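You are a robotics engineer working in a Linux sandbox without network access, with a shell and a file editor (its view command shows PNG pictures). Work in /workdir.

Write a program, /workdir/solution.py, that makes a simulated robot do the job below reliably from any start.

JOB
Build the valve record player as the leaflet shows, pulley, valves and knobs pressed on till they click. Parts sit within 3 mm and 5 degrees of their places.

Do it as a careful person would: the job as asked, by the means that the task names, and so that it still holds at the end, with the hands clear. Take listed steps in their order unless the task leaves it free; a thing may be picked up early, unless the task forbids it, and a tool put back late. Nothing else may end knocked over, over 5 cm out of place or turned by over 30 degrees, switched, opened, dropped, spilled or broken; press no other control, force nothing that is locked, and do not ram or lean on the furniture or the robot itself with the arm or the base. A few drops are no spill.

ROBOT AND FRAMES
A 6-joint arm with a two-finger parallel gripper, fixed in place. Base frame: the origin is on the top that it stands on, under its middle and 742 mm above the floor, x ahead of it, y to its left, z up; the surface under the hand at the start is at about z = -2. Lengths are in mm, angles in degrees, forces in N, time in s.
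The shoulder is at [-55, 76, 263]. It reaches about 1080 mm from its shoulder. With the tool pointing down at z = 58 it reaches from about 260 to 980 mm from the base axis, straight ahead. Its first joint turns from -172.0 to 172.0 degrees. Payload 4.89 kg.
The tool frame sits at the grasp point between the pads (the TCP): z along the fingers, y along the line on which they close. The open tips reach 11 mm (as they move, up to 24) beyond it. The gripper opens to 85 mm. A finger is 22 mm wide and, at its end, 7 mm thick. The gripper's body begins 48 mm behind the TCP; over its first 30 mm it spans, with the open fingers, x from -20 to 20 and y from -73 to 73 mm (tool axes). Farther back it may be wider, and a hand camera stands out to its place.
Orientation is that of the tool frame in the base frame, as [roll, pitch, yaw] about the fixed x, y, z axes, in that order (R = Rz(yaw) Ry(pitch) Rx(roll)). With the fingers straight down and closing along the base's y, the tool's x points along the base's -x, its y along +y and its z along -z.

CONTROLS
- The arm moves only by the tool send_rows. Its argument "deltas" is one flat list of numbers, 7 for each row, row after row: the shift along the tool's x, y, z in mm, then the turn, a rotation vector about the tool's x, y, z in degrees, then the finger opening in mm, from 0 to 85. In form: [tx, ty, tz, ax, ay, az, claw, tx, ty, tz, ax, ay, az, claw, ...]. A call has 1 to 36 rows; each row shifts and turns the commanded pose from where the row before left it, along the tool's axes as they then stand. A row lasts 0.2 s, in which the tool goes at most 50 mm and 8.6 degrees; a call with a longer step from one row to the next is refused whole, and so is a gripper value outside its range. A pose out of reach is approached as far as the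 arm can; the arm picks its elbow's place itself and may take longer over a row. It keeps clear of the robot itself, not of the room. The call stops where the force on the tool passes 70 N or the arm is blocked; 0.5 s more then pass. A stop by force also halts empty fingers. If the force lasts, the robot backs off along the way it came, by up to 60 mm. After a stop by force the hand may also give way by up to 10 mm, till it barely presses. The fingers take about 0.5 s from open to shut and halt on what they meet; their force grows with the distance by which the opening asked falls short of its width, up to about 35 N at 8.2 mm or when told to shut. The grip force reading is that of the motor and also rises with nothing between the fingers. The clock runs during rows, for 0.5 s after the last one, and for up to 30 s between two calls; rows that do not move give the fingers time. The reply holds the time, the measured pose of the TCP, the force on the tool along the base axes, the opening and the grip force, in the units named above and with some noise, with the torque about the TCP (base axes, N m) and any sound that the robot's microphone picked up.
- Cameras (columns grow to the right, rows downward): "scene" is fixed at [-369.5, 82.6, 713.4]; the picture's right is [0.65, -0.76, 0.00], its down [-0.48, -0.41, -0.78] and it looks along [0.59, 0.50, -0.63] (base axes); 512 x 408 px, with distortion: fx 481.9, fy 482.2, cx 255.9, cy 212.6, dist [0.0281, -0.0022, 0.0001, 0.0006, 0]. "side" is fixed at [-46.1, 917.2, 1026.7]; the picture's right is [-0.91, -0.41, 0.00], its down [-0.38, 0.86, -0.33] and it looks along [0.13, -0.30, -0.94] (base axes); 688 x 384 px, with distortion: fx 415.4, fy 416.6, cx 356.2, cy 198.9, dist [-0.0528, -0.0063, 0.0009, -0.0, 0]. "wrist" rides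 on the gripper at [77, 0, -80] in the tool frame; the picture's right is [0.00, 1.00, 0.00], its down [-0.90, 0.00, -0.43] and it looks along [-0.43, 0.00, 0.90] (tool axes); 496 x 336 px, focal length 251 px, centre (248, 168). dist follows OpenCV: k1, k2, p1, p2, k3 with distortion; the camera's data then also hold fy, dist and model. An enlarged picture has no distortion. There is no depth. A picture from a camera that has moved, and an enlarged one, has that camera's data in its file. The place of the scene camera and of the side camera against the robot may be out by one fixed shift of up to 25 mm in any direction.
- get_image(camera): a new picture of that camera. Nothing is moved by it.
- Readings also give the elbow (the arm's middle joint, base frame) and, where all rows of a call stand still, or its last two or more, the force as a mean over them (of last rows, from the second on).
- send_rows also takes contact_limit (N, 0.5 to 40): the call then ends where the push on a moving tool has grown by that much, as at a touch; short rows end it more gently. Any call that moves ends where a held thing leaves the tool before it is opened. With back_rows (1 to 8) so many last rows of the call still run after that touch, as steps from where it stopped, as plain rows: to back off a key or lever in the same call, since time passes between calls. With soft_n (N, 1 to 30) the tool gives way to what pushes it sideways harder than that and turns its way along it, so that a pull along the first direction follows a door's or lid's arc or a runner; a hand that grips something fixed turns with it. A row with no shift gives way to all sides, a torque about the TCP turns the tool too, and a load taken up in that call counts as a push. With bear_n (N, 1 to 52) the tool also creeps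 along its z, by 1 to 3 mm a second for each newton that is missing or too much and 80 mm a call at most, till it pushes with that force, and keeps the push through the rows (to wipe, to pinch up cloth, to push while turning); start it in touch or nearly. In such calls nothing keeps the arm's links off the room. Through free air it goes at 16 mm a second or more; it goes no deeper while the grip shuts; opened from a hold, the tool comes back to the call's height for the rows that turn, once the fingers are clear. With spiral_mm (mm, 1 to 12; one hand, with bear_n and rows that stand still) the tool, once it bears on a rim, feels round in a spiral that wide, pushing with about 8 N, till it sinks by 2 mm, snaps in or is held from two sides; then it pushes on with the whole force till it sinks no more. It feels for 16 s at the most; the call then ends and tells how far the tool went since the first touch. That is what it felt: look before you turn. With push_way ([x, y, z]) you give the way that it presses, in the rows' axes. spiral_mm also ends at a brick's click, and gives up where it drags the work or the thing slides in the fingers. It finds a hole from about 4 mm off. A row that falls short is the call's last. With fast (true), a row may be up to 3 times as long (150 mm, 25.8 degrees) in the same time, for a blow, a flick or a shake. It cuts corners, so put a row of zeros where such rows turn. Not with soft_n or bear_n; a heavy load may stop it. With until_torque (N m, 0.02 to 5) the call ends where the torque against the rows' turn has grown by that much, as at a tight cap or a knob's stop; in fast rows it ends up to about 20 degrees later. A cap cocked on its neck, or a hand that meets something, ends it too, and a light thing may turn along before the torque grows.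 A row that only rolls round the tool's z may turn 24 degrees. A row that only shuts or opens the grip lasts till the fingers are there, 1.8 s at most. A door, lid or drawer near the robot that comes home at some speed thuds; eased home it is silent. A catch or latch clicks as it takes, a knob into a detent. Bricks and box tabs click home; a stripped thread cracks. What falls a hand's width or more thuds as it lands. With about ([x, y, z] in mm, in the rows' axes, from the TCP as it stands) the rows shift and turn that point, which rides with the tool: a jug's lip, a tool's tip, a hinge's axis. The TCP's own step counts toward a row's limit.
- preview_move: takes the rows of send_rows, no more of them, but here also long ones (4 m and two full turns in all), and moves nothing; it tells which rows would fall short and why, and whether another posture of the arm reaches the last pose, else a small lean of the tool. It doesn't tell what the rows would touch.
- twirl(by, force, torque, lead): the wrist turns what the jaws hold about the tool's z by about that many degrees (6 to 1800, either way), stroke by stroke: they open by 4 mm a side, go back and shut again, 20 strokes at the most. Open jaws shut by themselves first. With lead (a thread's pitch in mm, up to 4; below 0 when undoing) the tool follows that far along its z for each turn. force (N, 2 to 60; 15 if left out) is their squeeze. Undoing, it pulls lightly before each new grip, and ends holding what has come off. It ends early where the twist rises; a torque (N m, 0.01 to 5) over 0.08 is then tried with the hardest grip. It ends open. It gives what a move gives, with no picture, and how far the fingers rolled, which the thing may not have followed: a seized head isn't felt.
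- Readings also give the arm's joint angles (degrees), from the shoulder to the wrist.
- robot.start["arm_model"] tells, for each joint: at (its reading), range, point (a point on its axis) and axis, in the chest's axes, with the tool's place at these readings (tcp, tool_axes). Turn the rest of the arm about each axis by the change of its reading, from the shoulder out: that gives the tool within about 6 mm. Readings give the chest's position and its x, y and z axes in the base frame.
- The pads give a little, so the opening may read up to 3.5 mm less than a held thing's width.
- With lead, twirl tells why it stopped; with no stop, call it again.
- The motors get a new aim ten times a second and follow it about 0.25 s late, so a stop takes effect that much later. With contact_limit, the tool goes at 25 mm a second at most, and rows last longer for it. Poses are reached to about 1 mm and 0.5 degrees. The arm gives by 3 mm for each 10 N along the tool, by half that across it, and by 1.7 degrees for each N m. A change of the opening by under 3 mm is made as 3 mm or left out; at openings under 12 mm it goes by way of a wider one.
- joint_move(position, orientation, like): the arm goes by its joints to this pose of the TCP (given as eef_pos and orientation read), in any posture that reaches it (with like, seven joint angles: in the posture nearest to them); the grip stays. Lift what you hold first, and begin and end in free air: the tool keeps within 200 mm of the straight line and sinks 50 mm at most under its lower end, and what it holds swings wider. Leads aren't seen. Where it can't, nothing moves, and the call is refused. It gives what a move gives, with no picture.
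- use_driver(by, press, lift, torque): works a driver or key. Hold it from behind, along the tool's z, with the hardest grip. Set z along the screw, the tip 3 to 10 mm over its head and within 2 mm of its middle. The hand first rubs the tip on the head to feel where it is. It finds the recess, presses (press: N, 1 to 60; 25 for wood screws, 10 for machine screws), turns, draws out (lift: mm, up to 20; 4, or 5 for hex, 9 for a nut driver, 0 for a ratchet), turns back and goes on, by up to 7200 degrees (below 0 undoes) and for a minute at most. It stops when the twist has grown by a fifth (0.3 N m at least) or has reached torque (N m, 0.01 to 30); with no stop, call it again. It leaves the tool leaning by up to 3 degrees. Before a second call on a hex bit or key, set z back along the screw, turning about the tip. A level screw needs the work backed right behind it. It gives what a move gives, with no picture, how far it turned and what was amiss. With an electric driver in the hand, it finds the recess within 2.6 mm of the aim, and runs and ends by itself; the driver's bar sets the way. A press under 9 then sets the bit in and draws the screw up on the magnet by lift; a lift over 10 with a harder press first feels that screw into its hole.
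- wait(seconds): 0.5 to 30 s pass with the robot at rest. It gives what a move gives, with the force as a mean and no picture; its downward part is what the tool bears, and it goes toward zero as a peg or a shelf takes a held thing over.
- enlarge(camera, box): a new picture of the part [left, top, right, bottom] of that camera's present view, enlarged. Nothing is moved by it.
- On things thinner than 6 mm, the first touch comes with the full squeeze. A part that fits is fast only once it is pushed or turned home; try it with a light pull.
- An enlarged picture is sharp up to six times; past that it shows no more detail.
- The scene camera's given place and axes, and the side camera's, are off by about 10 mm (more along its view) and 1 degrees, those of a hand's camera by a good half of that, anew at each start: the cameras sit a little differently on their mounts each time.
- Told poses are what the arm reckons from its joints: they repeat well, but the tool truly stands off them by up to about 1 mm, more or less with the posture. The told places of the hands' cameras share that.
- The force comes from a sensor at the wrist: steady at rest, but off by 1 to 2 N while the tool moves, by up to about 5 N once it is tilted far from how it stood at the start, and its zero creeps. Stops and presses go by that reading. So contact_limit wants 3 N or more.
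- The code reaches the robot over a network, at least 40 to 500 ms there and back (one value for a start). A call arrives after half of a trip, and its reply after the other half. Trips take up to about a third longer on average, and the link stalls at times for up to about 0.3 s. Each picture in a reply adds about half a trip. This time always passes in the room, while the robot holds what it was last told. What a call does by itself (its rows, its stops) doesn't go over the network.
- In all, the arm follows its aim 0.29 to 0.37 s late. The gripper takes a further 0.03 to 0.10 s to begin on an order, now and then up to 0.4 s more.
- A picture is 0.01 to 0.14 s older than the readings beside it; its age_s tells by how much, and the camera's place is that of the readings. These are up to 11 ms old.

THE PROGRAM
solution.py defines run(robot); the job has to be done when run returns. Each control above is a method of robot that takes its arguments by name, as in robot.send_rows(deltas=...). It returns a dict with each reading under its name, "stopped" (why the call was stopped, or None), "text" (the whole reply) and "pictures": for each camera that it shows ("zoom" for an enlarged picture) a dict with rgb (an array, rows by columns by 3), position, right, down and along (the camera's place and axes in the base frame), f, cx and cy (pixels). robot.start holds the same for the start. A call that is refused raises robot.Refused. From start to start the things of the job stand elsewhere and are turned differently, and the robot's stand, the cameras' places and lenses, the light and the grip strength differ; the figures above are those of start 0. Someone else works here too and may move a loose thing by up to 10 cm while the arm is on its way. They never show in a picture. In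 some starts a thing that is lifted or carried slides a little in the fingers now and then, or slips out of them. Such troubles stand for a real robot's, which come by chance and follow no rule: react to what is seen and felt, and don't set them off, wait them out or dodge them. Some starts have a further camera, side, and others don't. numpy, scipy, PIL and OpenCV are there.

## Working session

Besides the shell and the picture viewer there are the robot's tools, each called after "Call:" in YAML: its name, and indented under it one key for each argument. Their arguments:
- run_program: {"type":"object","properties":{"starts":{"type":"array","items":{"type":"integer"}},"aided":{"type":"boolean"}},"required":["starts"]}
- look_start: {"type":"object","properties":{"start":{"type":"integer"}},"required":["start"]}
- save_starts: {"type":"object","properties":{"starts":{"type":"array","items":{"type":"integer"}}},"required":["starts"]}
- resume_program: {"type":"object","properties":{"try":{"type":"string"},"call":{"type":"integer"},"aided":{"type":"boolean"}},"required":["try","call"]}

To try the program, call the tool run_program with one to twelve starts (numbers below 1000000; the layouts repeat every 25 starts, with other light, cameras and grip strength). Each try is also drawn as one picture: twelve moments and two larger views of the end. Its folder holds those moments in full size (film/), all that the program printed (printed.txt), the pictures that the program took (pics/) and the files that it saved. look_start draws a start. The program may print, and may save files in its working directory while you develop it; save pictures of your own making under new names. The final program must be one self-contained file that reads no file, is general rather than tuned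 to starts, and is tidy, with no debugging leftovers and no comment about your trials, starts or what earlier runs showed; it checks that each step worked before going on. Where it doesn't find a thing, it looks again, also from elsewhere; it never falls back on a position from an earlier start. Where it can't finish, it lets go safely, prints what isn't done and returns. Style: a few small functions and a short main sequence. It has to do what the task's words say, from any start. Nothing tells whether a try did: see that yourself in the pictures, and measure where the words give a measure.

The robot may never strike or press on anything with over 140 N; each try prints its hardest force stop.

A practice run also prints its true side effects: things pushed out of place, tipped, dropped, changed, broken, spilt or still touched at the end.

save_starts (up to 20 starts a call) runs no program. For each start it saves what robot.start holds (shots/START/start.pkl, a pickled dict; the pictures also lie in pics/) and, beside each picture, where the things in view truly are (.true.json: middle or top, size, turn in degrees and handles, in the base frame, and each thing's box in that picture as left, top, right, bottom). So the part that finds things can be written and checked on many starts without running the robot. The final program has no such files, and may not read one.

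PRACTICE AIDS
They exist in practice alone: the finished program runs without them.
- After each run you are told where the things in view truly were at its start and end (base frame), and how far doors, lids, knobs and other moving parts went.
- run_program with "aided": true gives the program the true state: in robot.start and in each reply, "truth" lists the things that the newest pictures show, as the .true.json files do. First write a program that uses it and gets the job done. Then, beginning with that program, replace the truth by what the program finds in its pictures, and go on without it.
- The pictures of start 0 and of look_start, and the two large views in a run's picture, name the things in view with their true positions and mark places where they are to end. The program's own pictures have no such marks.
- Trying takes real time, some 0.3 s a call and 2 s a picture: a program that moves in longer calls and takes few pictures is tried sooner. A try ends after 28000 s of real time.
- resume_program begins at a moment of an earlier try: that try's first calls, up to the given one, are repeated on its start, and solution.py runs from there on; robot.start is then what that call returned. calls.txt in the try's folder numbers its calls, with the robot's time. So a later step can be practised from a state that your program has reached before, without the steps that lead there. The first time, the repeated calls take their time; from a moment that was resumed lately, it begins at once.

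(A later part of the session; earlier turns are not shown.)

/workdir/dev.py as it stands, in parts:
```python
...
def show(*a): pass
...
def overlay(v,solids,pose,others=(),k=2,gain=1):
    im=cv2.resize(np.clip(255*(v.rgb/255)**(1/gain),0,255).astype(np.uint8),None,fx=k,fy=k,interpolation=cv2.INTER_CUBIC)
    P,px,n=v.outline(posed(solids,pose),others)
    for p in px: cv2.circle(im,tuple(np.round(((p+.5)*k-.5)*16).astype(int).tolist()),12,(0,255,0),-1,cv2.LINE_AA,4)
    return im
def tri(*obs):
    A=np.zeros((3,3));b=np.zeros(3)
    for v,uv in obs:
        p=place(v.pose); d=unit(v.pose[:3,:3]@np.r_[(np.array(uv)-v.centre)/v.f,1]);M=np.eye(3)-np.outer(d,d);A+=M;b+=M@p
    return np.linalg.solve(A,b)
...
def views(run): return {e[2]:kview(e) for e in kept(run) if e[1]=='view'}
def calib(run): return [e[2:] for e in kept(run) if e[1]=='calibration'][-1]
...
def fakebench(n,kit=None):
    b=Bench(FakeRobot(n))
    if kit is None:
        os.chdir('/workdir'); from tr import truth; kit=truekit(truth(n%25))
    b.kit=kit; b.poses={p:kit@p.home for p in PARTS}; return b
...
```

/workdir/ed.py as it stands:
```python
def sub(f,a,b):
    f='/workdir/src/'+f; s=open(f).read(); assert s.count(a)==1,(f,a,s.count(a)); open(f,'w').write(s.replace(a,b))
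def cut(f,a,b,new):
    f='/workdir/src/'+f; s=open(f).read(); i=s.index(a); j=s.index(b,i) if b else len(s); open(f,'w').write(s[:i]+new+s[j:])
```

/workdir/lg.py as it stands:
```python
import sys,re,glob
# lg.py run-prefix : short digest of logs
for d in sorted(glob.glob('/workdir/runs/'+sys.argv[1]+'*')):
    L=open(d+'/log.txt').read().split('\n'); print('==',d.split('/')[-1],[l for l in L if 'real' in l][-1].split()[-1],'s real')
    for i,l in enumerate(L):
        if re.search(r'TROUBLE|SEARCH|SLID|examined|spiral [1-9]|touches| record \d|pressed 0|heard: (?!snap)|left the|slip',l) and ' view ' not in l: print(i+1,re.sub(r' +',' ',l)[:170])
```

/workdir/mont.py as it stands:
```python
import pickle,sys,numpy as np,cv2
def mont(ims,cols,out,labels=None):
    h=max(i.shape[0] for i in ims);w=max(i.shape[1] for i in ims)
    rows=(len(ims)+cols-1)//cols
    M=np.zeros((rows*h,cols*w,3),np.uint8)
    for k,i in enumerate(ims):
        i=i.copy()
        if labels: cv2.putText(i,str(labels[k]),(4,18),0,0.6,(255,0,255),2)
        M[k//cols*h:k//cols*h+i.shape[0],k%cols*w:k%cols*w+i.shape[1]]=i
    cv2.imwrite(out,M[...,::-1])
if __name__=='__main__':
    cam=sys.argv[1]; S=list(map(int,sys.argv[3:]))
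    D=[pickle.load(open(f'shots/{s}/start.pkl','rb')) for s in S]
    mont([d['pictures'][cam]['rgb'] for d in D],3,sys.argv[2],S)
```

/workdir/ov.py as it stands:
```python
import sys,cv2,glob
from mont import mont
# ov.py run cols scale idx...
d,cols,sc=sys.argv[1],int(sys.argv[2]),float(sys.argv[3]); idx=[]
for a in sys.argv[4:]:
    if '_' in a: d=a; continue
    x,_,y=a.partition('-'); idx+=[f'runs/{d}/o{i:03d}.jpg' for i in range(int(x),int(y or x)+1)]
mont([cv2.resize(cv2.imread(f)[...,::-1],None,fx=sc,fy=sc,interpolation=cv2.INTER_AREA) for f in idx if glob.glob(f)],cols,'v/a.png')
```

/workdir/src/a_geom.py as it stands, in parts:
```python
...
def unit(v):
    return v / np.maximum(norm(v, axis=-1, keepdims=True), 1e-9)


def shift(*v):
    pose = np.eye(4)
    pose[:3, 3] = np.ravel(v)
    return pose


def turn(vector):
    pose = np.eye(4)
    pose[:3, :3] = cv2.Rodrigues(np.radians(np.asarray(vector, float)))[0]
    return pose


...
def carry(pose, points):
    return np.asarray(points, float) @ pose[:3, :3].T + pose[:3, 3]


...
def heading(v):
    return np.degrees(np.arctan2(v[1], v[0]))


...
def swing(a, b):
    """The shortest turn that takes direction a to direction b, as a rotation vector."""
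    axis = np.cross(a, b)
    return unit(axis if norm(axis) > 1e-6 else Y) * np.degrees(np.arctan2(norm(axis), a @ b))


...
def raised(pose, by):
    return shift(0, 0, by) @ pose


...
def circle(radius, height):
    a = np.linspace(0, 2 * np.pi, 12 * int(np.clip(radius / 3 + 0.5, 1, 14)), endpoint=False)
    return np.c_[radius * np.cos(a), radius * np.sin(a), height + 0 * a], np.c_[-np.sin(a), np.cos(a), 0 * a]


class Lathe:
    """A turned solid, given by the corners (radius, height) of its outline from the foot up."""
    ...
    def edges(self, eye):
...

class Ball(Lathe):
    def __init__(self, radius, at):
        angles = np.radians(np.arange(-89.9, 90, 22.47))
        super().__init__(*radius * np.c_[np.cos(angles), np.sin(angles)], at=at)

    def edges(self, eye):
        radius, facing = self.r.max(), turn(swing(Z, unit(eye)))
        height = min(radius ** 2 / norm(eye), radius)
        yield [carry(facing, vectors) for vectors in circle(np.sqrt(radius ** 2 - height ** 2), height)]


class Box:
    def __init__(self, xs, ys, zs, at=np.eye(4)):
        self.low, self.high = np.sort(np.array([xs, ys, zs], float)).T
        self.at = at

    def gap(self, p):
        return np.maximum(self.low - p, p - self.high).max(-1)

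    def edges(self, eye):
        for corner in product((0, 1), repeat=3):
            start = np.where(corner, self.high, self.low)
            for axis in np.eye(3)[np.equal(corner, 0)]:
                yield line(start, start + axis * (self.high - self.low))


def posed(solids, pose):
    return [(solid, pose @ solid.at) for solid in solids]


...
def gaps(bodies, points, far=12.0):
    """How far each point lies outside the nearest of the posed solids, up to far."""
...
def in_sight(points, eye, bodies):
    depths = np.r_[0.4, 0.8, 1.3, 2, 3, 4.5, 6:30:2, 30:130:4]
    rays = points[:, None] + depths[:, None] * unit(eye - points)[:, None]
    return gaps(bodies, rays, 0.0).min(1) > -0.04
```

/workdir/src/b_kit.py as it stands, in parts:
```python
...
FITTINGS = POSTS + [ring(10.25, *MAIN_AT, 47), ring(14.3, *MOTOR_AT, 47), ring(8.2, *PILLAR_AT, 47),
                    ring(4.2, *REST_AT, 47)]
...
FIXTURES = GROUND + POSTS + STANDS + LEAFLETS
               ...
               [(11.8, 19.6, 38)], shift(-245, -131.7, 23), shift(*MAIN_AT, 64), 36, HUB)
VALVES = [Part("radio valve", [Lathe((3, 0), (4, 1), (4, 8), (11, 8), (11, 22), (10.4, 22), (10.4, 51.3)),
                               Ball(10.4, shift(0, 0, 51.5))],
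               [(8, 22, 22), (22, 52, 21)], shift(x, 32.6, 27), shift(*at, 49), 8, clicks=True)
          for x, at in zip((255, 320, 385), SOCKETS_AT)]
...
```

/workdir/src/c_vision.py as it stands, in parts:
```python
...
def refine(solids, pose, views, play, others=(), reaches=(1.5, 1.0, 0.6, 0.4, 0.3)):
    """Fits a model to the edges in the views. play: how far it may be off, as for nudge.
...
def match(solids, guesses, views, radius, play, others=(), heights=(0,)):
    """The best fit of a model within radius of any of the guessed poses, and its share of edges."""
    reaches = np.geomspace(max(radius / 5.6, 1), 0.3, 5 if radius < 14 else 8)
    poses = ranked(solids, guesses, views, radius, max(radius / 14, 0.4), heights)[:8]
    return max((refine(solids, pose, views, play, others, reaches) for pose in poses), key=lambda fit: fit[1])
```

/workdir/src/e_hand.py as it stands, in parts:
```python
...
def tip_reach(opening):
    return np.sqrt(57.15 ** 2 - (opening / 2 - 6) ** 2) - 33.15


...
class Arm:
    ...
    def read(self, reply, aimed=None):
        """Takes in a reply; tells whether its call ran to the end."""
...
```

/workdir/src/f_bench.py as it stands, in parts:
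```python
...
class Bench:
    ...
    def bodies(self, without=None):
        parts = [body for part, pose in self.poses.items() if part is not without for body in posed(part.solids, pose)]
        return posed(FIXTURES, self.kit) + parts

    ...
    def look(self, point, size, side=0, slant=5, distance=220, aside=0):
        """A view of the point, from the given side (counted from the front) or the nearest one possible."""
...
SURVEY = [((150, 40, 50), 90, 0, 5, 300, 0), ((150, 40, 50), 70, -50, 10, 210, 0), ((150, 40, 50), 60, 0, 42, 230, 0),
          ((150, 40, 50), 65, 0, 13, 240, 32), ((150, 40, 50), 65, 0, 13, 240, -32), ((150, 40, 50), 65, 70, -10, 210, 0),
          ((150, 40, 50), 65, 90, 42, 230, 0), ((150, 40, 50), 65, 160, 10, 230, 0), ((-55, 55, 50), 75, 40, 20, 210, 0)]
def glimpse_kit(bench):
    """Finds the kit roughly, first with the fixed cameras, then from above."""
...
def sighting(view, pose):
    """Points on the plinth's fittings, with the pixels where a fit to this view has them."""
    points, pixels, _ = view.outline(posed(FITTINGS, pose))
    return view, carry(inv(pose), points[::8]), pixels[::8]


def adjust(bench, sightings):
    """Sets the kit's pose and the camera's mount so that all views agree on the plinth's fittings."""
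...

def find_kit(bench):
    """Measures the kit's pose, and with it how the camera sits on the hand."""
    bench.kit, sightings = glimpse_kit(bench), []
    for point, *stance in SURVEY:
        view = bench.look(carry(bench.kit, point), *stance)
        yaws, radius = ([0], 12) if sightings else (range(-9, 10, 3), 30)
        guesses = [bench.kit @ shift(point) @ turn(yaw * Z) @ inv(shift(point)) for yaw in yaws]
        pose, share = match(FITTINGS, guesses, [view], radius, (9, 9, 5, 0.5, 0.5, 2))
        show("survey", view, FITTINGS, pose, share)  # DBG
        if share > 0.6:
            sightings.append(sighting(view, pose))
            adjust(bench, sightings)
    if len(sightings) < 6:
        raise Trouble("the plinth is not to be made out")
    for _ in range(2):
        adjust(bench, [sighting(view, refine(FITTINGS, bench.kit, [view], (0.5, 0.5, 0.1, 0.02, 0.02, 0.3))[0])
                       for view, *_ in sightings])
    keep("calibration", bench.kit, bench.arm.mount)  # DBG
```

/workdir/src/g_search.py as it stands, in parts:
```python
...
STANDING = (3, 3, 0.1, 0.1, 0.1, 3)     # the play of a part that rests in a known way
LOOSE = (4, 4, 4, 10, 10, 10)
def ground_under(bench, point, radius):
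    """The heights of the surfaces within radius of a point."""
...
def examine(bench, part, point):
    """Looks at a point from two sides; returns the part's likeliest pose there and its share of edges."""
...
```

```bash
cd /workdir; cp solution.py old/sol_025.py; for s in 2 5; do grep "kit \|survey\|adjust" runs/025_start$s/log.txt | tr -s ' ' | cut -c1-110; done; for d in runs/02[15]_*; do echo -n "${d##*start}: "; grep survey $d/log.txt | awk '{printf "%s ",$5}'; echo; done; python3 ov.py 025_start2 4 0.55 1-4 025_start5 1-4
```

```text
 9.1 kit 0.63
 15.1 view 1 survey 0.46 real 41
 19.3 view 2 survey 0.33 real 50
 24.6 view 3 survey 0.53 real 56
 28.6 view 4 survey 0.34 real 62
 32.8 view 5 survey 0.28 real 68
 38.2 view 6 survey 0.26 real 78
 43.5 view 7 survey 0.29 real 83
 49.2 view 8 survey 0.3 real 89
 55.2 view 9 survey 0.6 real 94
 55.2 adjust [ 0. 0. -0. -0.01 -0.01 -0. -1.17 13.68 -0.79 -2.92] 0.0
 9.8 kit 0.72
 16.0 view 1 survey 0.57 real 48
 20.4 view 2 survey 0.35 real 53
 25.9 view 3 survey 0.32 real 58
 30.1 view 4 survey 0.32 real 62
 34.3 view 5 survey 0.31 real 67
 39.8 view 6 survey 0.35 real 76
 45.1 view 7 survey 0.3 real 85
 51.2 view 8 survey 0.39 real 91
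 57.4 view 9 survey 0.62 real 97
 57.4 adjust [ 0. 0. -0. 0.01 -0.01 -0. -10.29 -6.74 0.9 -2.71] 0.0
10: 0.95 0.93 0.87 0.91 0.92 0.89 0.88 0.94 0.83 
12: 0.94 0.93 0.89 0.9 0.92 0.9 0.91 0.94 0.84 
13: 0.75 0.89 0.87 0.88 0.86 0.89 0.89 0.91 0.81 
15: 0.52 0.33 0.9 0.9 0.93 0.9 0.92 0.91 0.85 
16: 0.92 0.91 0.93 0.96 0.92 0.91 0.95 0.93 0.83 
17: 0.88 0.88 0.85 0.9 0.87 0.87 0.86 0.9 0.84 
21: 0.95 0.95 0.91 0.92 0.92 0.9 0.93 0.93 0.86 
3: 0.93 0.87 0.83 0.9 0.83 0.87 0.87 0.92 0.83 
1: 0.64 0.93 0.93 0.91 0.94 0.9 0.95 0.95 0.86 
11: 0.93 0.89 0.88 0.88 0.92 0.9 0.92 0.91 0.87 
14: 0.63 0.87 0.86 0.87 0.87 0.85 0.86 0.86 0.83 
15: 0.52 0.34 0.92 0.89 0.92 0.91 0.92 0.91 0.8 
18: 0.94 0.9 0.9 0.95 0.91 0.9 0.95 0.92 0.85 
19: 0.63 0.91 0.84 0.91 0.93 0.9 0.91 0.93 0.86 
2: 0.46 0.33 0.53 0.34 0.28 0.26 0.29 0.3 0.6 
4: 0.95 0.91 0.94 0.97 0.94 0.91 0.95 0.93 0.83 
5: 0.57 0.35 0.32 0.32 0.31 0.35 0.3 0.39 0.62 
6: 0.95 0.93 0.93 0.96 0.92 0.91 0.94 0.94 0.85 
7: 0.94 0.93 0.9 0.95 0.92 0.92 0.94 0.94 0.86 
8: 0.79 0.8 0.8 0.85 0.86 0.86 0.85 0.86 0.8 
```

View /workdir/v/a.png

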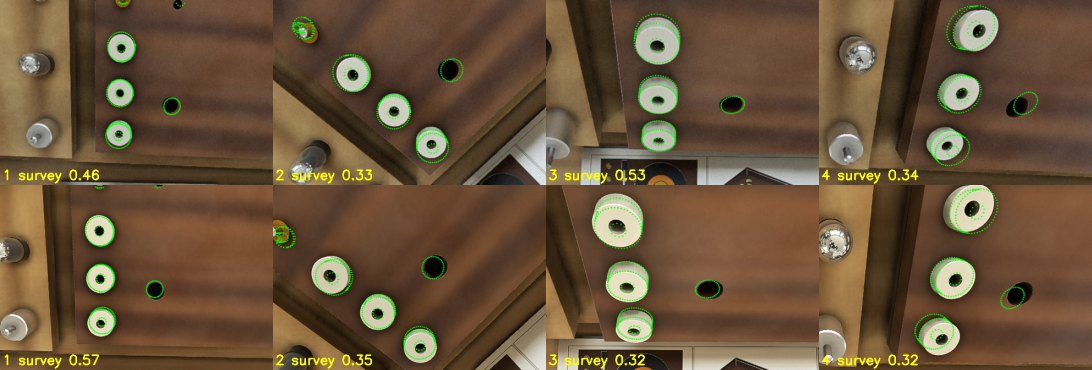

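```bash
cd /workdir && cat > t.py <<'EOF'
from ed import *
cut('f_bench.py','def find_kit(','    if len(sightings) < 6','''def match_fittings(bench, view, point, rough):
    """The kit's pose from one view of the fittings round a point, and the share of their edges."""
    yaws, heights, radius = (np.arange(-9, 10, 1.5), range(-18, 19, 6), 32) if rough else ([0], (-4, 0, 4), 12)
    guesses = [raised(bench.kit, height) @ shift(point) @ turn(yaw * Z) @ inv(shift(point))
               for yaw, height in product(yaws, heights)]
    return match(FITTINGS, guesses, [view], radius, (9, 9, 5, 0.5, 0.5, 2))


def find_kit(bench):
    """Measures the kit's pose, and with it how the camera sits on the hand."""
    bench.kit, sightings = glimpse_kit(bench), []
    for point, *stance in 2 * SURVEY:
        if len(sightings) < len(SURVEY):
            view = bench.look(carry(bench.kit, point), *stance)
            pose, share = match_fittings(bench, view, point, rough=len(sightings) < 3)
            show("survey", view, FITTINGS, pose, share)  # DBG
            if share > 0.65:
                sightings.append(sighting(view, pose))
                adjust(bench, sightings)
''')
EOF
python3 t.py; cat > t.py <<'EOF'
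from dev import *
rng=np.random.default_rng(1)
for run in ['025_start%d'%n for n in (2,5,15,1,14,19,8,4)]:
    V=views(run); out=[]
    for n in (1,2,3):
        v=V[n]; b=fakebench(0,v.fit); p=SURVEY[0][0]; v.pose=v.told
        b.kit=shift(*carry(v.fit,p)[:2]+rng.uniform(-15,15,2),0)@turn((heading(v.fit[:3,0])+rng.uniform(-4,4))*Z)@shift(-p[0],-p[1],0)
        t=time.time(); pose,share=match_fittings(b,v,p,True); out.append('%.2f z%5.1f %.0fs'%(share,pose[2,3],time.time()-t))
    print(run,out,[l[7:].strip() for l in open(f'runs/{run}/log.txt') if 'adjust' in l][-1][:60])
EOF
python3 t.py
```

```text
025_start2 ['0.94 z-15.3 1s', '0.90 z-14.4 2s', '0.89 z -9.5 2s'] adjust [ 0.    0.   -0.   -0.01 -0.01 -0.   -1.17 13.68 -0.7
025_start5 ['0.93 z 10.3 1s', '0.94 z 11.1 3s', '0.94 z  8.7 2s'] adjust [  0.     0.    -0.     0.01  -0.01  -0.   -10.29  -6
025_start15 ['0.94 z  9.9 2s', '0.93 z 10.8 3s', '0.88 z  7.6 2s'] adjust [-3.65 -2.74  9.79 -0.26  0.41  0.31  0.01  0.    0.0
025_start1 ['0.93 z  7.1 2s', '0.93 z  7.4 3s', '0.93 z  7.8 3s'] adjust [ 0.14 -5.07  5.56  0.21  0.37 -0.42  0.01 -0.01 -0. 
025_start14 ['0.89 z  7.7 2s', '0.86 z  5.1 3s', '0.87 z  3.2 2s'] adjust [-9.45  0.73  5.92 -0.02  0.56 -0.21  0.03  0.01 -0.0
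025_start19 ['0.91 z -9.5 2s', '0.91 z -8.0 3s', '0.88 z -7.0 3s'] adjust [-0.45  0.89 -9.57 -0.1  -0.32  0.13 -0.   -0.   -0. 
025_start8 ['0.80 z -0.2 2s', '0.85 z -2.8 3s', '0.85 z -3.0 3s'] adjust [-2.28  3.5  -1.53  0.35 -0.13  0.35  0.03 -0.02 -0.0
025_start4 ['0.95 z  1.8 2s', '0.91 z  0.6 3s', '0.41 z -4.6 2s'] adjust [-5.89  2.25  1.86 -0.04 -0.38  0.01  0.01  0.01  0.0
```

```bash
cd /workdir && grep -n "valve" runs/025_start8/log.txt | sed -n 4,8p | tr -s ' '; awk '/STEP radio valve/{f=1} f' runs/025_start8/log.txt | grep -v "^ *[0-9.]* *\. \|overview\|aim\|SEARCH\|STEP" | tr -s ' ' | cut -c1-150 | awk '/examine radio/{c++; if(c%2==0) next} {print}' | head -60
```

```text
299: 630.9 STEP radio valve
300: 630.9 plan radio valve cost 5.1 w 22.0 tip [0. 0. 9.5] short 0 (0, 0) (0, 0) depth 8 tilt 0
303: 638.1 view 57 radio valve 0.59 real 1277
314: 650.2 view 58 held radio valve 0.57 real 1302
337: 680.2 view 59 radio valve 0.23 real 1371
 630.9 plan radio valve cost 5.1 w 22.0 tip [0. 0. 9.5] short 0 (0, 0) (0, 0) depth 8 tilt 0
 638.1 view 57 radio valve 0.59 real 1277
 638.1 off [254.26 32.58 27. ] [-0.88 0.21 0. ] true (-0.0 0.1 -0.3) tilt 0
 650.2 target [ 0.53 -0.04 0. ] 0.87
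 650.2 in hand [-0.18 0.44 0. ] [ 0.01 -0.03 -0. ] 0.42 true (-0.4 -0.4 0.0) tilt 0
 650.2 SLID [-3.25 0.81 5.69] [-0. 0.26 0. ] 0.57
 650.2 view 58 held radio valve 0.57 real 1302
 654.9 entered 5.58 [-0.9 -1.2 1.8] spiral 0
 656.2 left [ 0.29 -0.01 2.42] [-2.7 -1.6 8.4]
 659.9 pressed 0 25 [-6. -3.6 27.7] [ 1.39 -0.81 1.82]
 677.1 pressed 0 54 [ 0.2 -0.4 0.3] [-0.47 0.34 -4.96]
 680.2 view 59 radio valve 0.23 real 1371
 680.2 off [172.87 92.35 49. ] [-0.37 -6.44 -0. ] true (21.9 66.6 -71.3) tilt 91
 687.7 examined [175.24 95.72 75.55] 4.87 -2.6 0.39
 687.7 view 60 examine radio valve 0.39 real 1388
 703.1 leads [(0.53, array([310., 191., 18.])), (0.19, array([332., 190., 18.])), (0.15, array([177., 149., 18.])), (0.15, array([216., 159., 18.]))]
 715.2 examined [306.48 193.2 26.91] 27.38 -0.06 0.37
 715.2 view 63 examine radio valve 0.37 real 1423
 734.8 examined [304.75 198.65 33.23] 29.54 6.78 0.34
 734.8 view 65 examine radio valve 0.34 real 1447
 754.8 examined [182.5 156.23 23.87] 24.88 -3.48 0.52
 754.8 view 67 examine radio valve 0.52 real 1478
 754.8 plan radio valve cost 12.0 w 21.0 tip [ 0. 0. 25.41] short 0 (16, 55) (10, 0) depth 8 tilt 0
 779.3 view 69 radio valve 0.25 real 1498
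 779.3 off [174.72 158.13 -4.25] [ 4.53 -2.39 -0. ] true (7.8 5.4 -15.2) tilt 91
 779.3 TROUBLE the radio valve has been moved
 791.3 examined [188.17 157.37 17.62] 48.08 -3.93 0.55
 791.3 view 70 examine radio valve 0.55 real 1524
 812.5 leads [(0.55, array([309., 190., 18.])), (0.17, array([180., 151., 18.])), (0.16, array([216., 157., 18.])), (0.13, array([258., 141., 55.]))]
 823.7 examined [306.45 195.94 32.55] 27.51 5.7 0.37
 823.7 view 73 examine radio valve 0.37 real 1561
 844.6 examined [192.08 157.12 21.43] 48.77 1.44 0.47
 844.6 view 75 examine radio valve 0.47 real 1592
 844.6 plan radio valve cost 22.8 w 21.0 tip [-0. -3. 43.] short 0 (18, 86) (30, 0) depth 8 tilt 0
 876.8 view 77 radio valve 0.45 real 1623
 876.8 off [162.27 158.91 -3.09] [-2.88 0.07 0. ] true (9.5 1.5 -9.0) tilt 91
 883.1 TROUBLE the fingers missed the radio valve
 895.8 examined [188.05 157.99 17.03] 47.84 -4.56 0.53
 895.8 view 78 examine radio valve 0.53 real 1654
 917.3 leads [(0.56, array([310., 192., 18.])), (0.23, array([331., 190., 18.])), (0.17, array([216., 157., 18.])), (0.17, array([178., 150., 18.]))]
 929.2 examined [306.52 193.02 26.86] 27.47 -0.15 0.36
 929.2 view 81 examine radio valve 0.36 real 1692
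 948.1 examined [304.44 193.14 22.64] 26.05 -4.52 0.33
 948.1 view 83 examine radio valve 0.33 real 1716
 968.8 examined [188.86 157.57 19.59] 47.14 -2.07 0.55
 968.8 view 85 examine radio valve 0.55 real 1746
 968.8 plan radio valve cost 25.7 w 21.0 tip [ 0. -0. 43.] short 0 (18, -100) (30, 0) depth 8 tilt 0
1014.8 view 87 radio valve 0.24 real 1796
1014.8 off [164.94 160.79 -1.5 ] [-1.23 1.97 0. ] true (7.8 0.1 -10.9) tilt 91
1014.8 TROUBLE the radio valve has been moved
1027.5 examined [188.28 158.13 17.01] 43.13 -5.67 0.57
1027.5 view 88 examine radio valve 0.57 real 1822
1049.1 leads [(0.57, array([310., 191., 18.])), (0.19, array([180., 156., 18.])), (0.15, array([262., 141., 55.])), (0.15, array([216., 157., 27.]))]
1060.4 examined [306.36 193.02 27.06] 26.59 -0.09 0.39
1060.4 view 91 examine radio valve 0.39 real 1857
1081.0 examined [239.35 154.53 34.96] 31.55 1.17 0.39
1081.0 view 93 examine radio valve 0.39 real 1891
1106.6 leads [(0.17, array([218., 160., 18.])), (0.17, array([182., 151., 18.])), (0.17, array([320., 33., 55.])), (0.13, array([254., -26., 55.]))]
1118.1 examined [188.34 157.87 19.47] 42.33 -3.47 0.54
1118.1 view 96 examine radio valve 0.54 real 1933
```

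```bash
cd /workdir && sed -n 314,337p runs/025_start8/log.txt | tr -s ' ' | cut -c1-110 | sed -n 2,20p;  python3 ov.py 025_start8 3 0.75 58 62 63 70 71 77
```

```text
 652.7 . [573.2 156.4 98.5] [ 0.2 -1.1 0.6] 22.5 32.2 
 652.7 aim [0.11 0.11 0.28]
 654.9 . [573.5 156.5 91.2] [-0.9 -1.2 1.8] 22.5 32.2 
 654.9 entered 5.58 [-0.9 -1.2 1.8] spiral 0
 656.2 . [573.6 156.5 91.2] [-2.7 -1.6 8.4] 22.5 32.0 
 656.2 left [ 0.29 -0.01 2.42] [-2.7 -1.6 8.4]
 657.4 . [573.6 156.4 91.2] [-4.9 -1.8 16. ] 22.5 32.8 
 658.7 . [573.8 156.4 91.1] [-6.9 -1.9 23.5] 22.5 32.4 
 659.9 . [574.7 155.7 90.6] [-6. -3.6 27.7] 22.5 32.5 
 659.9 pressed 0 25 [-6. -3.6 27.7] [ 1.39 -0.81 1.82]
 661.2 . [574.8 155.7 90.6] [-0.3 -1.3 0.3] 22.5 32.3 
 662.6 . [574.8 155.7 90.5] [-0.47 -1.04 0.08] 28.8 0.1 
 664.5 . [574.5 155.8 162.9] [ 0.4 -1.3 -0.6] 28.8 0.1 
 666.1 . [574.6 155.9 162.8] [ 0.31 -1.5 -0.42] 0.0 27.0 
 668.3 . [575.5 154.8 149.3] [ 0.04 -1.4 0.27] 0.0 26.7 
 669.4 . [575.5 154.7 143.2] [-0.2 -0.9 -0.4] 0.0 26.5 
 669.4 aim [ 0.27 -0.14 -0.14]
 673.1 . [575.7 154.7 131.5] [ 0. -1.7 0.1] 0.0 26.3 
 677.1 . [575.3 154.9 130.1] [ 0.2 -0.4 0.3] 0.0 26.4 
```

View /workdir/v/a.png

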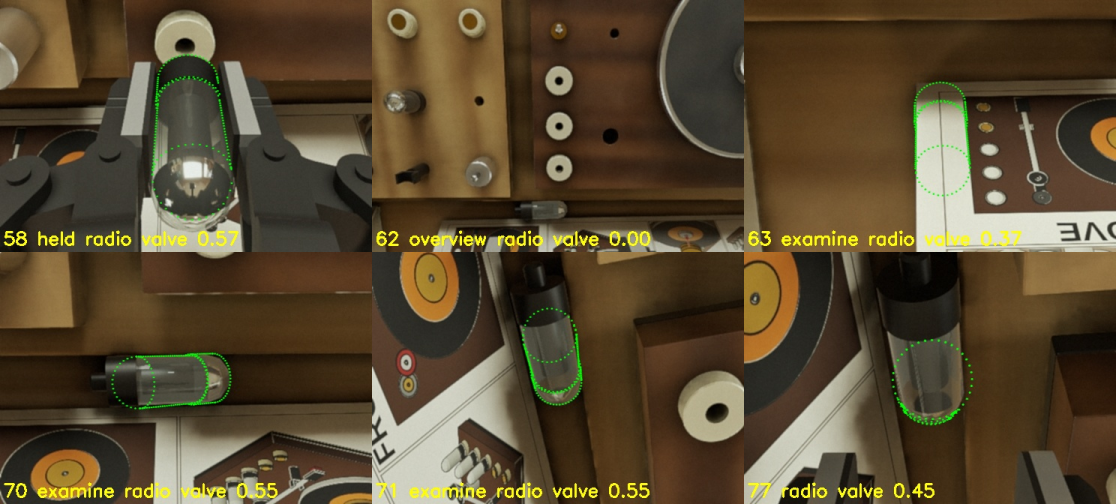

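```bash
cd /workdir && cat > ih.py <<'EOF'
import sys,re,glob,numpy as np
np.set_printoptions(precision=1,suppress=True)
E=[]
for d in sorted(sum((glob.glob('/workdir/runs/'+a+'*') for a in sys.argv[1:]),[])):
    L=open(d+'/log.txt').read().split('\n')
    for i,l in enumerate(L):
        if '  in hand' in l and 'true (' in l:
            f=lambda s:np.array(s.split(),float)
            a=f(re.findall(r'\[(.*?)\]',l)[0]); t=f(re.findall(r'\((.*?)\)',l)[0]); sh=l.split('true')[0].split()[-1]; s=None
            if 'SLID' in L[i+1]: s=f(re.findall(r'\[(.*?)\]',L[i+1])[0])
            v=L[i+1+(s is not None)].split(); 
            if s is not None or np.abs(t-a).max()>1.6: print(d.split('/')[-1],v[2],' '.join(v[4:-3]),'true',t,'tilt',l.split()[-1],'plain',a,sh,'slid',s,v[-3])
            else: E.append(t-a)
print(len(E),np.mean(E,0),np.std(E,0))
EOF
python3 ih.py 025; python3 lg.py 025 | grep -v "spiral 3\|examined\|SLID\|pressed 0 25" | awk '/start8/{s=1} /==/&&!/start8/{s=0} !s' | cut -c1-110
```

```text
025_start1 44 spindle hub true [-0.5  0.5  0.2] tilt 0 plain [0.1 0.  0. ] 0.65 slid [-0.   0.   0.6] 0.73
025_start1 53 radio valve true [-0.4  0.4  0.4] tilt 0 plain [0.3 0.9 0. ] 0.62 slid [-0.5  0.9  1. ] 0.7
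025_start1 60 radio valve true [0.2 0.3 0.4] tilt 0 plain [ 0.5  0.4 -0. ] 0.59 slid [-2.1  0.7  3.9] 0.66
025_start1 65 radio valve true [-1.1 -0.1  0.3] tilt 0 plain [-0.6 -0.3  0. ] 0.5 slid [-1.8 -0.1  2.6] 0.58
025_start1 79 radio valve true [ 0.7 -0.4  0.8] tilt 4 plain [ 2.8 -1.1  0. ] 0.85 slid None 0.85
025_start1 80 radio valve true [-2.9  0.2  0.7] tilt 4 plain [ 0.  -0.1  0. ] 0.73 slid None 0.73
025_start1 86 control knob true [-42.1   0.4  30.4] tilt 0 plain [0.2 0.1 0. ] 0.81 slid None 0.81
025_start1 87 control knob true [-42.3   1.1  31. ] tilt 0 plain [-0.3  0.4  0. ] 0.82 slid None 0.82
025_start1 90 arm rest true [-0.1 -0.4  1.5] tilt 0 plain [1.1 0.1 0. ] 0.47 slid [-0.5  0.   2. ] 0.68
025_start11 45 platter true [-0.5  0.3  0.6] tilt 0 plain [0.3 0.4 0. ] 0.5 slid [-0.8  0.8  2.5] 0.63
025_start11 62 control knob true [-42.4  -0.8  30.8] tilt 0 plain [-0.2  1.   0. ] 0.79 slid None 0.79
025_start14 37 motor pulley true [0.5 0.2 1.8] tilt 0 plain [-0.  0. -0.] 0.69 slid None 0.69
025_start14 43 idler wheel true [0.7 0.8 1.1] tilt 0 plain [ 0.9 -0.1  0. ] 0.66 slid [-0.6  0.3  1.9] 0.81
025_start14 46 platter true [ 1.  -0.5  0.4] tilt 0 plain [-0.  0. -0.] 0.54 slid [-1.1  0.2  1.9] 0.62
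025_start14 65 control knob true [-41.8  -0.1  30.2] tilt 0 plain [-0.7  0.2 -0. ] 0.76 slid None 0.76
025_start14 75 tone arm true [ 0.8 -0.2  1.3] tilt 0 plain [ 0.4 -0.6 -0. ] 0.67 slid [-2.8  0.1  3.1] 0.75
025_start14 78 counterweight true [ 0.8 -0.8  1.4] tilt 0 plain [ 0.3 -0.5  0. ] 0.67 slid [-1.4 -0.1  1.8] 0.76
025_start15 69 control knob true [-42.7   1.8  30.7] tilt 0 plain [-0.  -0.1  0. ] 0.77 slid None 0.77
025_start15 81 counterweight true [-0.3 -0.6  0.9] tilt 0 plain [ 0.9 -0.8  0. ] 0.76 slid [-0.7 -0.7  1.5] 0.9
025_start18 50 platter true [-0.7  0.6  0.2] tilt 0 plain [0.5 0.1 0. ] 0.54 slid [-0.7 -0.3  2.4] 0.62
025_start18 68 control knob true [-42.9  -0.2  30.5] tilt 0 plain [ 0.2 -0.4  0. ] 0.79 slid None 0.79
025_start18 77 tone arm true [-0.7  0.1  2.1] tilt 2 plain [ 0.2  0.2 -0. ] 0.7 slid None 0.7
025_start19 33 main bearing true [-0.2 -0.3  2.1] tilt 0 plain [0.2 0.5 0. ] 0.81 slid None 0.81
025_start19 45 platter true [ 0.1 -0.2  0.5] tilt 0 plain [0.1 0.2 0. ] 0.56 slid [-1.1 -0.   2.6] 0.63
025_start19 67 control knob true [-42.1   0.9  31. ] tilt 0 plain [0.1 0.2 0. ] 0.78 slid None 0.78
025_start19 76 tone arm true [-0.  -1.4  1. ] tilt 0 plain [ 0.2  0.2 -0. ] 0.73 slid None 0.73
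025_start4 40 spindle hub true [-0.5  0.9 -0.6] tilt 0 plain [ 0.1 -0.7  0. ] 0.63 slid None 0.63
025_start4 47 platter true [ 0.3 -0.   0.5] tilt 0 plain [ 0.2 -1.3  0. ] 0.63 slid [-0.8 -1.1  2.1] 0.7
025_start4 58 radio valve true [-1.1 -0.5  0.6] tilt 1 plain [-0.2 -1.  -0. ] 0.58 slid [ 2.2 -1.1  1.4] 0.65
025_start4 66 control knob true [-43.2  -0.1  30.7] tilt 0 plain [-0.1 -1.   0. ] 0.78 slid None 0.78
025_start4 67 control knob true [-43.    1.6  30.5] tilt 0 plain [0.2 0.2 0. ] 0.78 slid None 0.78
025_start4 76 tone arm true [0.2 1.2 0.6] tilt 1 plain [ 0.9 -0.9 -0. ] 0.78 slid None 0.78
025_start6 55 platter true [ 0.7 -0.5  0.7] tilt 0 plain [ 0.9 -0.4  0. ] 0.53 slid [-0.1 -0.8  2.2] 0.71
025_start6 72 control knob true [-42.4   1.   30.9] tilt 0 plain [-0.   0.3  0. ] 0.72 slid None 0.72
025_start7 63 control knob true [-42.6   0.3  31.3] tilt 0 plain [0.6 0.3 0. ] 0.8 slid None 0.8
025_start8 49 spindle hub true [ 0.1 -0.2  0.8] tilt 0 plain [0.3 0.2 0. ] 0.54 slid [0.2 0.2 0.9] 0.62
025_start8 52 idler wheel true [-0.4 -0.1  0.7] tilt 0 plain [0.8 0.3 0. ] 0.64 slid [-0.1  0.2  1.4] 0.83
025_start8 58 radio valve true [-0.4 -0.4  0. ] tilt 0 plain [-0.2  0.4  0. ] 0.42 slid [-3.2  0.8  5.7] 0.57
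147 [-0.4  0.1  0.6] [0.6 0.6 0.5]
== 025_start1 2476 s real
404  626.9 pressed 0 54 [ 0.9 0.6 -0.6] [ 0.2 0.1 -4.36]
409  629.9 SEARCH radio valve
452  695.7 pressed 0 54 [-0.3 0.4 -0.3] [ 0.1 0.5 -4.66]
457  698.4 SEARCH radio valve
482  774.2 . [603.5 278.2 121. ] [ 0. -0.3 0.2] 53.2 0.0 stopped in row 3: the held thing left the tool; the c
483  774.2 TROUBLE the hand did not get there
486  777.1 SEARCH radio valve
736 1103.5 TROUBLE the counterweight has been moved
739 1106.7 SEARCH counterweight
789 1179.8 record 0 12 3
== 025_start11 1971 s real
599  832.1 record 0 14 6
== 025_start14 1843 s real
603  771.2 record 0 12 3
== 025_start15 2465 s real
609 1182.5 record 0 12 6
616 1196.8 . [263.4 811.7 152.2] [-0.2 0.3 -1.9] 0.0 28.0 stopped in row 6: the held thing left the tool; the 
625 1214.1 TROUBLE the hand did not get there
628 1217.5 SEARCH record
645 1258.0 record 0 4 6
674 1307.2 SEARCH record
693 1345.0 SEARCH record
== 025_start18 1893 s real
619  799.1 record 0 14 3
== 025_start19 1727 s real
336  443.2 SEARCH radio valve
391  517.3 SEARCH radio valve
600  734.5 SEARCH counterweight
617  762.9 record 0 12 0
== 025_start2 94 s real
== 025_start4 2485 s real
645 1180.2 SEARCH counterweight
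662 1213.3 record 0 12 3
== 025_start5 97 s real
== 025_start6 2180 s real
641 1027.6 record 15 12 12
== 025_start7 1740 s real
573  712.8 record 15 12 9
```

```bash
cd /workdir && cat > t.py <<'EOF'
from dev import *
V=views('020_start9'); W=views('025_start8'); part=VALVES[0]
p,s=refine(part.solids,V[115].fit,[V[115],V[116],V[117]],LOOSE); print(s)
S=part.solids
ims=[overlay(V[117],S,p,k=2,gain=1.5)[:,300:700], overlay(V[115],S,p,k=3,gain=1.5)[336:,550:950], overlay(W[77],S,shift(0,0,999),k=2,gain=2.2)[:,250:650]]
mont(ims,3,'v/a.png')
EOF
python3 t.py
```

```text
0.63101834
```

View /workdir/v/a.png

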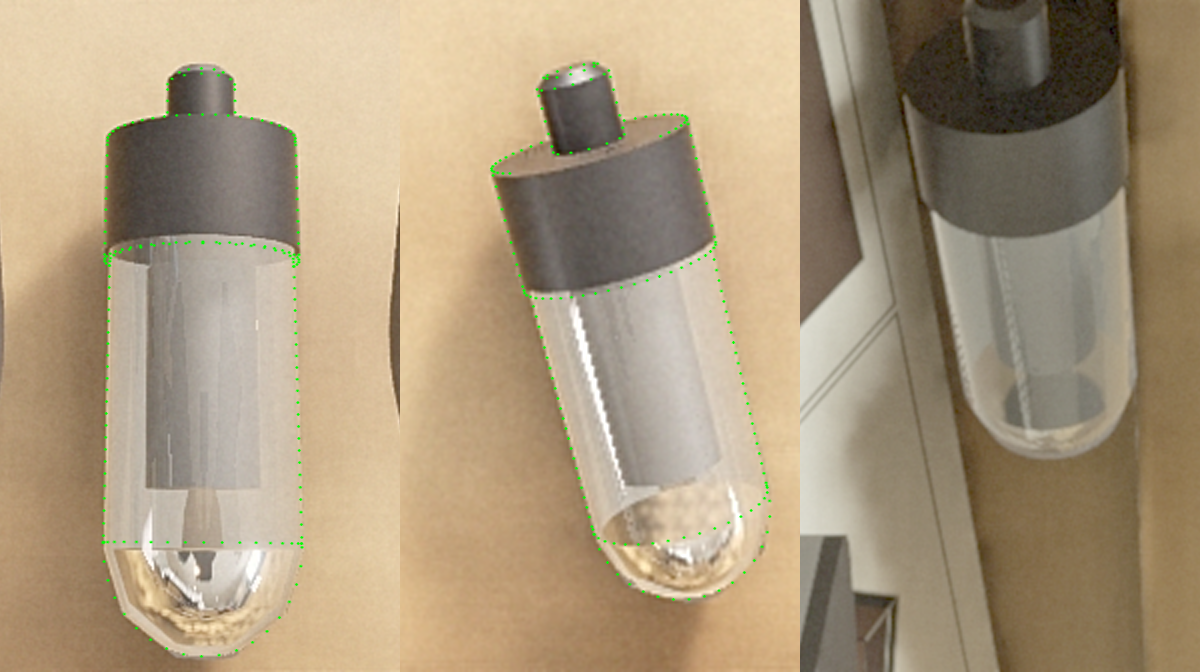

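```bash
cd /workdir && cat > t.py <<'EOF'
from ed import *
cut('a_geom.py','class Ball(','class Box','''class Bulb(Lathe):
    """A glass tube with a round top; it hides nothing."""

    def __init__(self, radius, foot, shoulder):
        angles = np.radians(np.arange(0, 90, 22.4))
        super().__init__((radius, foot), *np.c_[radius * np.cos(angles), shoulder + radius * np.sin(angles)])

    def edges(self, eye):
        radius, centre = self.r[0], self.z[1] * Z
        yield from list(Lathe(*zip(self.r[:2], self.z)).edges(eye))[1:]
        height, facing = min(radius ** 2 / norm(eye - centre), radius), turn(swing(Z, unit(eye - centre)))
        points, tangents = (carry(facing, vectors) for vectors in circle(np.sqrt(radius ** 2 - height ** 2), height))
        yield centre + points[points[:, 2] > 0], tangents[points[:, 2] > 0]


''')
sub('a_geom.py','return gaps(bodies, rays, 0.0)','return gaps([body for body in bodies if not isinstance(body[0], Bulb)], rays, 0.0)')
sub('b_kit.py','''(11, 22), (10.4, 22), (10.4, 51.3)),
                               Ball(10.4, shift(0, 0, 51.5))],
               [(8, 22, 22), (22, 52, 21)]''','''(11, 21.2), (6.2, 21.2), (6.2, 46)),
                               Bulb(10.4, 21.2, 51.7)],
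               [(8, 21.2, 22), (22, 52, 21)]''')
EOF
python3 t.py; cat > t.py <<'EOF'
from dev import *
class Ball(Lathe):
    def __init__(self, radius, at):
        angles = np.radians(np.arange(-89.9, 90, 22.47))
        super().__init__(*radius * np.c_[np.cos(angles), np.sin(angles)], at=at)
    def edges(self, eye):
        radius, facing = self.r.max(), turn(swing(Z, unit(eye)))
        height = min(radius ** 2 / norm(eye), radius)
        yield [carry(facing, vectors) for vectors in circle(np.sqrt(radius ** 2 - height ** 2), height)]
M={'old':[Lathe((3, 0), (4, 1), (4, 8), (11, 8), (11, 22), (10.4, 22), (10.4, 51.3)),Ball(10.4, shift(0, 0, 51.5))],
   'old21':[Lathe((3, 0), (4, 1), (4, 8), (11, 8), (11, 21.2), (10.4, 21.2), (10.4, 51.7)),Ball(10.4, shift(0, 0, 51.7))],
   'new':VALVES[0].solids,'ball':VALVES[0].solids+[Ball(7,shift(0,0,52))]}
R={}; ims=[]
for n in (1,4,6,7,8,11,14,18,19):
    run='025_start%d'%n; V=views(run); kit,_=calib(run); oth=posed(FIXTURES,kit)
    k=[i for i in V if V[i].label=='held radio valve'][0]
    for kind,i in (('home',k-1),('held',k),('seat',[i for i in V if i>k and V[i].label=='radio valve'][0])):
        v=V[i]; p=v.fit
        if v.share<0.4: continue
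        if kind=='held': p=v.hand@shift(0,0,tip_reach(22)+9.9)@turn(180*X)
        for name,S in M.items():
            q,s=match(S,[p],[v],2.4,STANDING,oth if kind!='held' else ())
            R.setdefault((kind,name),[]).append(s)
            if name=='ball' and n in (1,7): ims.append(overlay(v,S,q,oth if kind!='held' else (),k=1.5,gain=1.5)[:,250:500])
for k,v in R.items(): print(k,np.round(v,2))
mont(ims,6,'v/a.png')
EOF
python3 t.py
```

```text
('home', 'old') [0.67 0.65 0.7  0.7  0.59 0.68 0.59 0.63 0.63]
('home', 'old21') [0.71 0.7  0.74 0.73 0.63 0.72 0.67 0.7  0.71]
('home', 'new') [0.62 0.56 0.61 0.61 0.51 0.6  0.53 0.57 0.59]
('home', 'ball') [0.62 0.57 0.62 0.61 0.51 0.59 0.55 0.58 0.58]
('held', 'old') [0.61 0.66 0.54 0.65 0.44 0.63 0.53 0.65 0.67]
('held', 'old21') [0.66 0.74 0.61 0.72 0.46 0.66 0.48 0.71 0.71]
('held', 'new') [0.59 0.56 0.5  0.55 0.39 0.51 0.42 0.57 0.56]
('held', 'ball') [0.55 0.55 0.5  0.56 0.39 0.49 0.43 0.55 0.52]
('seat', 'old') [0.62 0.65 0.75 0.76 0.72 0.68 0.57 0.65]
('seat', 'old21') [0.77 0.59 0.7  0.73 0.57 0.65 0.57 0.63]
('seat', 'new') [0.58 0.48 0.54 0.58 0.47 0.46 0.46 0.46]
('seat', 'ball') [0.57 0.47 0.55 0.55 0.48 0.48 0.37 0.47]
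```

View /workdir/v/a.png

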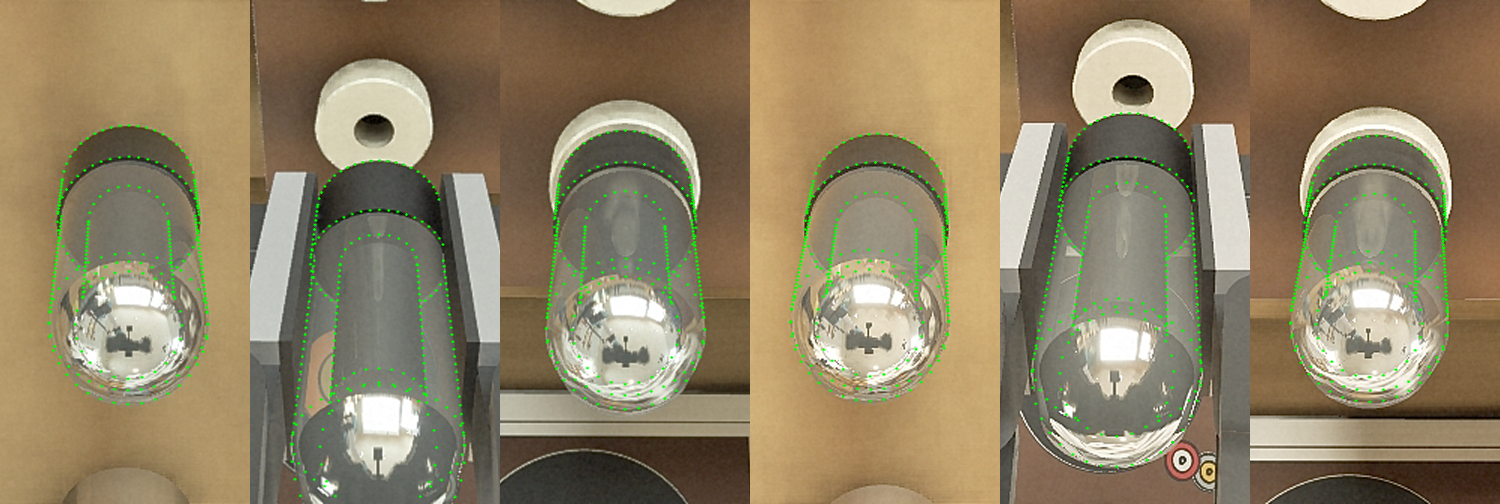

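```bash
cd /workdir && cat > t.py <<'EOF'
from ed import *
old=open('old/sol_025.py').read()
cut('a_geom.py','class Bulb(','class Box',old[old.index('class Ball('):old.index('class Box')])
sub('a_geom.py','return gaps([body for body in bodies if not isinstance(body[0], Bulb)], rays, 0.0)','return gaps(bodies, rays, 0.0)')
sub('b_kit.py','''(11, 21.2), (6.2, 21.2), (6.2, 46)),
                               Bulb(10.4, 21.2, 51.7)],''','''(11, 21.2), (10.4, 21.2), (10.4, 51.7)),
                               Ball(10.4, shift(0, 0, 51.7))],''')
EOF
python3 t.py; cat > t.py <<'EOF'
from dev import *
def model(x):
    zb,rg,zs,rb,zc,r0=x
    return [Lathe((3, 0), (4, 1), (4, 8), (r0, 8), (r0, zb), (rg, zb), (rg, zs)),Ball(rb, shift(0, 0, zc))]
C=[]
x=np.array([21.2,10.4,51.7,10.4,51.7,11])
for n in (1,4,6,7,8,11,14,18,19):
    run='025_start%d'%n; V=views(run); kit,_=calib(run)
    k=[i for i in V if V[i].label=='held radio valve'][0]
    C.append((V[k-1],match(model(x),[V[k-1].fit],[V[k-1]],2,STANDING)[0],STANDING))
    v=V[k]; C.append((v,match(model(x),[v.hand@shift(0,0,tip_reach(22)+9.9)@turn(180*X)],[v],2,STANDING)[0],STANDING))
V=views('020_start9')
for i in (115,116,117): C.append((V[i],V[i].fit,(2,2,.1,1,1,1)))
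def sc(x,show=False):
    S=model(x); r=[refine(S,p,[v],pl,(),(0.8,0.4,0.3))[1] for v,p,pl in C]
    if show: print(np.round(r,2))
    return np.mean(r)
best=sc(x,1)
for it in range(2):
  for i,st in enumerate([.3,.15,.5,.2,.5,.1]):
    for sg in (1,-1):
        while True:
            y=x.copy(); y[i]+=sg*st; s=sc(y)
            if s>best: x,best=y,s
            else: break
  print(x,best)
sc(x,1)
EOF
python3 t.py
```

```text
[0.71 0.67 0.7  0.74 0.74 0.61 0.73 0.72 0.63 0.47 0.72 0.67 0.67 0.49 0.7  0.71 0.71 0.71 0.78 0.72 0.76]
[21.2 10.4 53.2 10.4 51.7 10.9] 0.6928345
[21.2 10.4 53.2 10.4 51.7 10.9] 0.6928345
[0.72 0.73 0.69 0.79 0.72 0.64 0.74 0.72 0.62 0.5  0.72 0.66 0.66 0.56 0.67 0.72 0.69 0.73 0.78 0.76 0.72]
```

```bash
cd /workdir && sed -i 's/(10.4, 21.2), (10.4, 51.7))/(10.4, 21.2), (10.4, 53))/' src/b_kit.py && cat > t.py <<'EOF'
from dev import *
import dev
run='025_start8'; V=views(run); kit,mount=calib(run); b=fakebench(8,kit); part=VALVES[0]; b.poses={}
true=kit@shift(194.8,158.9,9)@turn(-90*Y)@shift(-part.middle)
for n in (67,70,75,78,88,96):
    vs=[V[n],V[n+1]]; it=iter(vs); b.look=lambda *a: next(it)
    point=tri(*[(v,np.array(v.rgb.shape[1::-1])/2) for v in vs])
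    p,s=match(part.solids,[true],vs,4,LOOSE,b.bodies())
    print(n,carry(inv(kit),point),ground_under(b,point,15),'true share %.2f'%s,carry(inv(kit)@p,part.middle),end=' '); examine(b,part,point)
EOF
python3 t.py
```

```text
67 [177.72 149.38  18.44] [-1.62  7.38] true share 0.66 [194.96 158.29   8.87] examined [182.8  156.07  24.87] 25.19112734089467 -2.4243147678620973 0.54525214
70 [183.46 155.94  25.6 ] [-1.62  7.38] true share 0.65 [195.1  158.25   9.93] examined [188.41 157.42  17.39] 43.26993041428174 -5.239171252720838 0.5643791
75 [216.68 157.26  18.78] [-1.62  7.38] true share 0.60 [195.3  158.48   9.07] examined [188.69 157.59  17.02] 48.6145925800742 -4.44218569677371 0.5003506
78 [186.23 157.46  18.97] [-1.62  7.38] true share 0.65 [195.02 158.97   8.67] examined [184.9  157.02  26.28] 30.219672964554697 1.2081158090670423 0.5966565
88 [189.91 157.48  21.21] [-1.62  7.38] true share 0.64 [195.2  158.93   8.89] examined [189.82 158.25  18.19] 53.30053238242921 -2.37218227761155 0.56007975
96 [219.39 160.09  20.18] [-1.62  7.38] true share 0.66 [195.47 158.89   9.35] examined [191.68 158.03  20.51] 53.55582533260409 -0.8666585504955793 0.5249738
```

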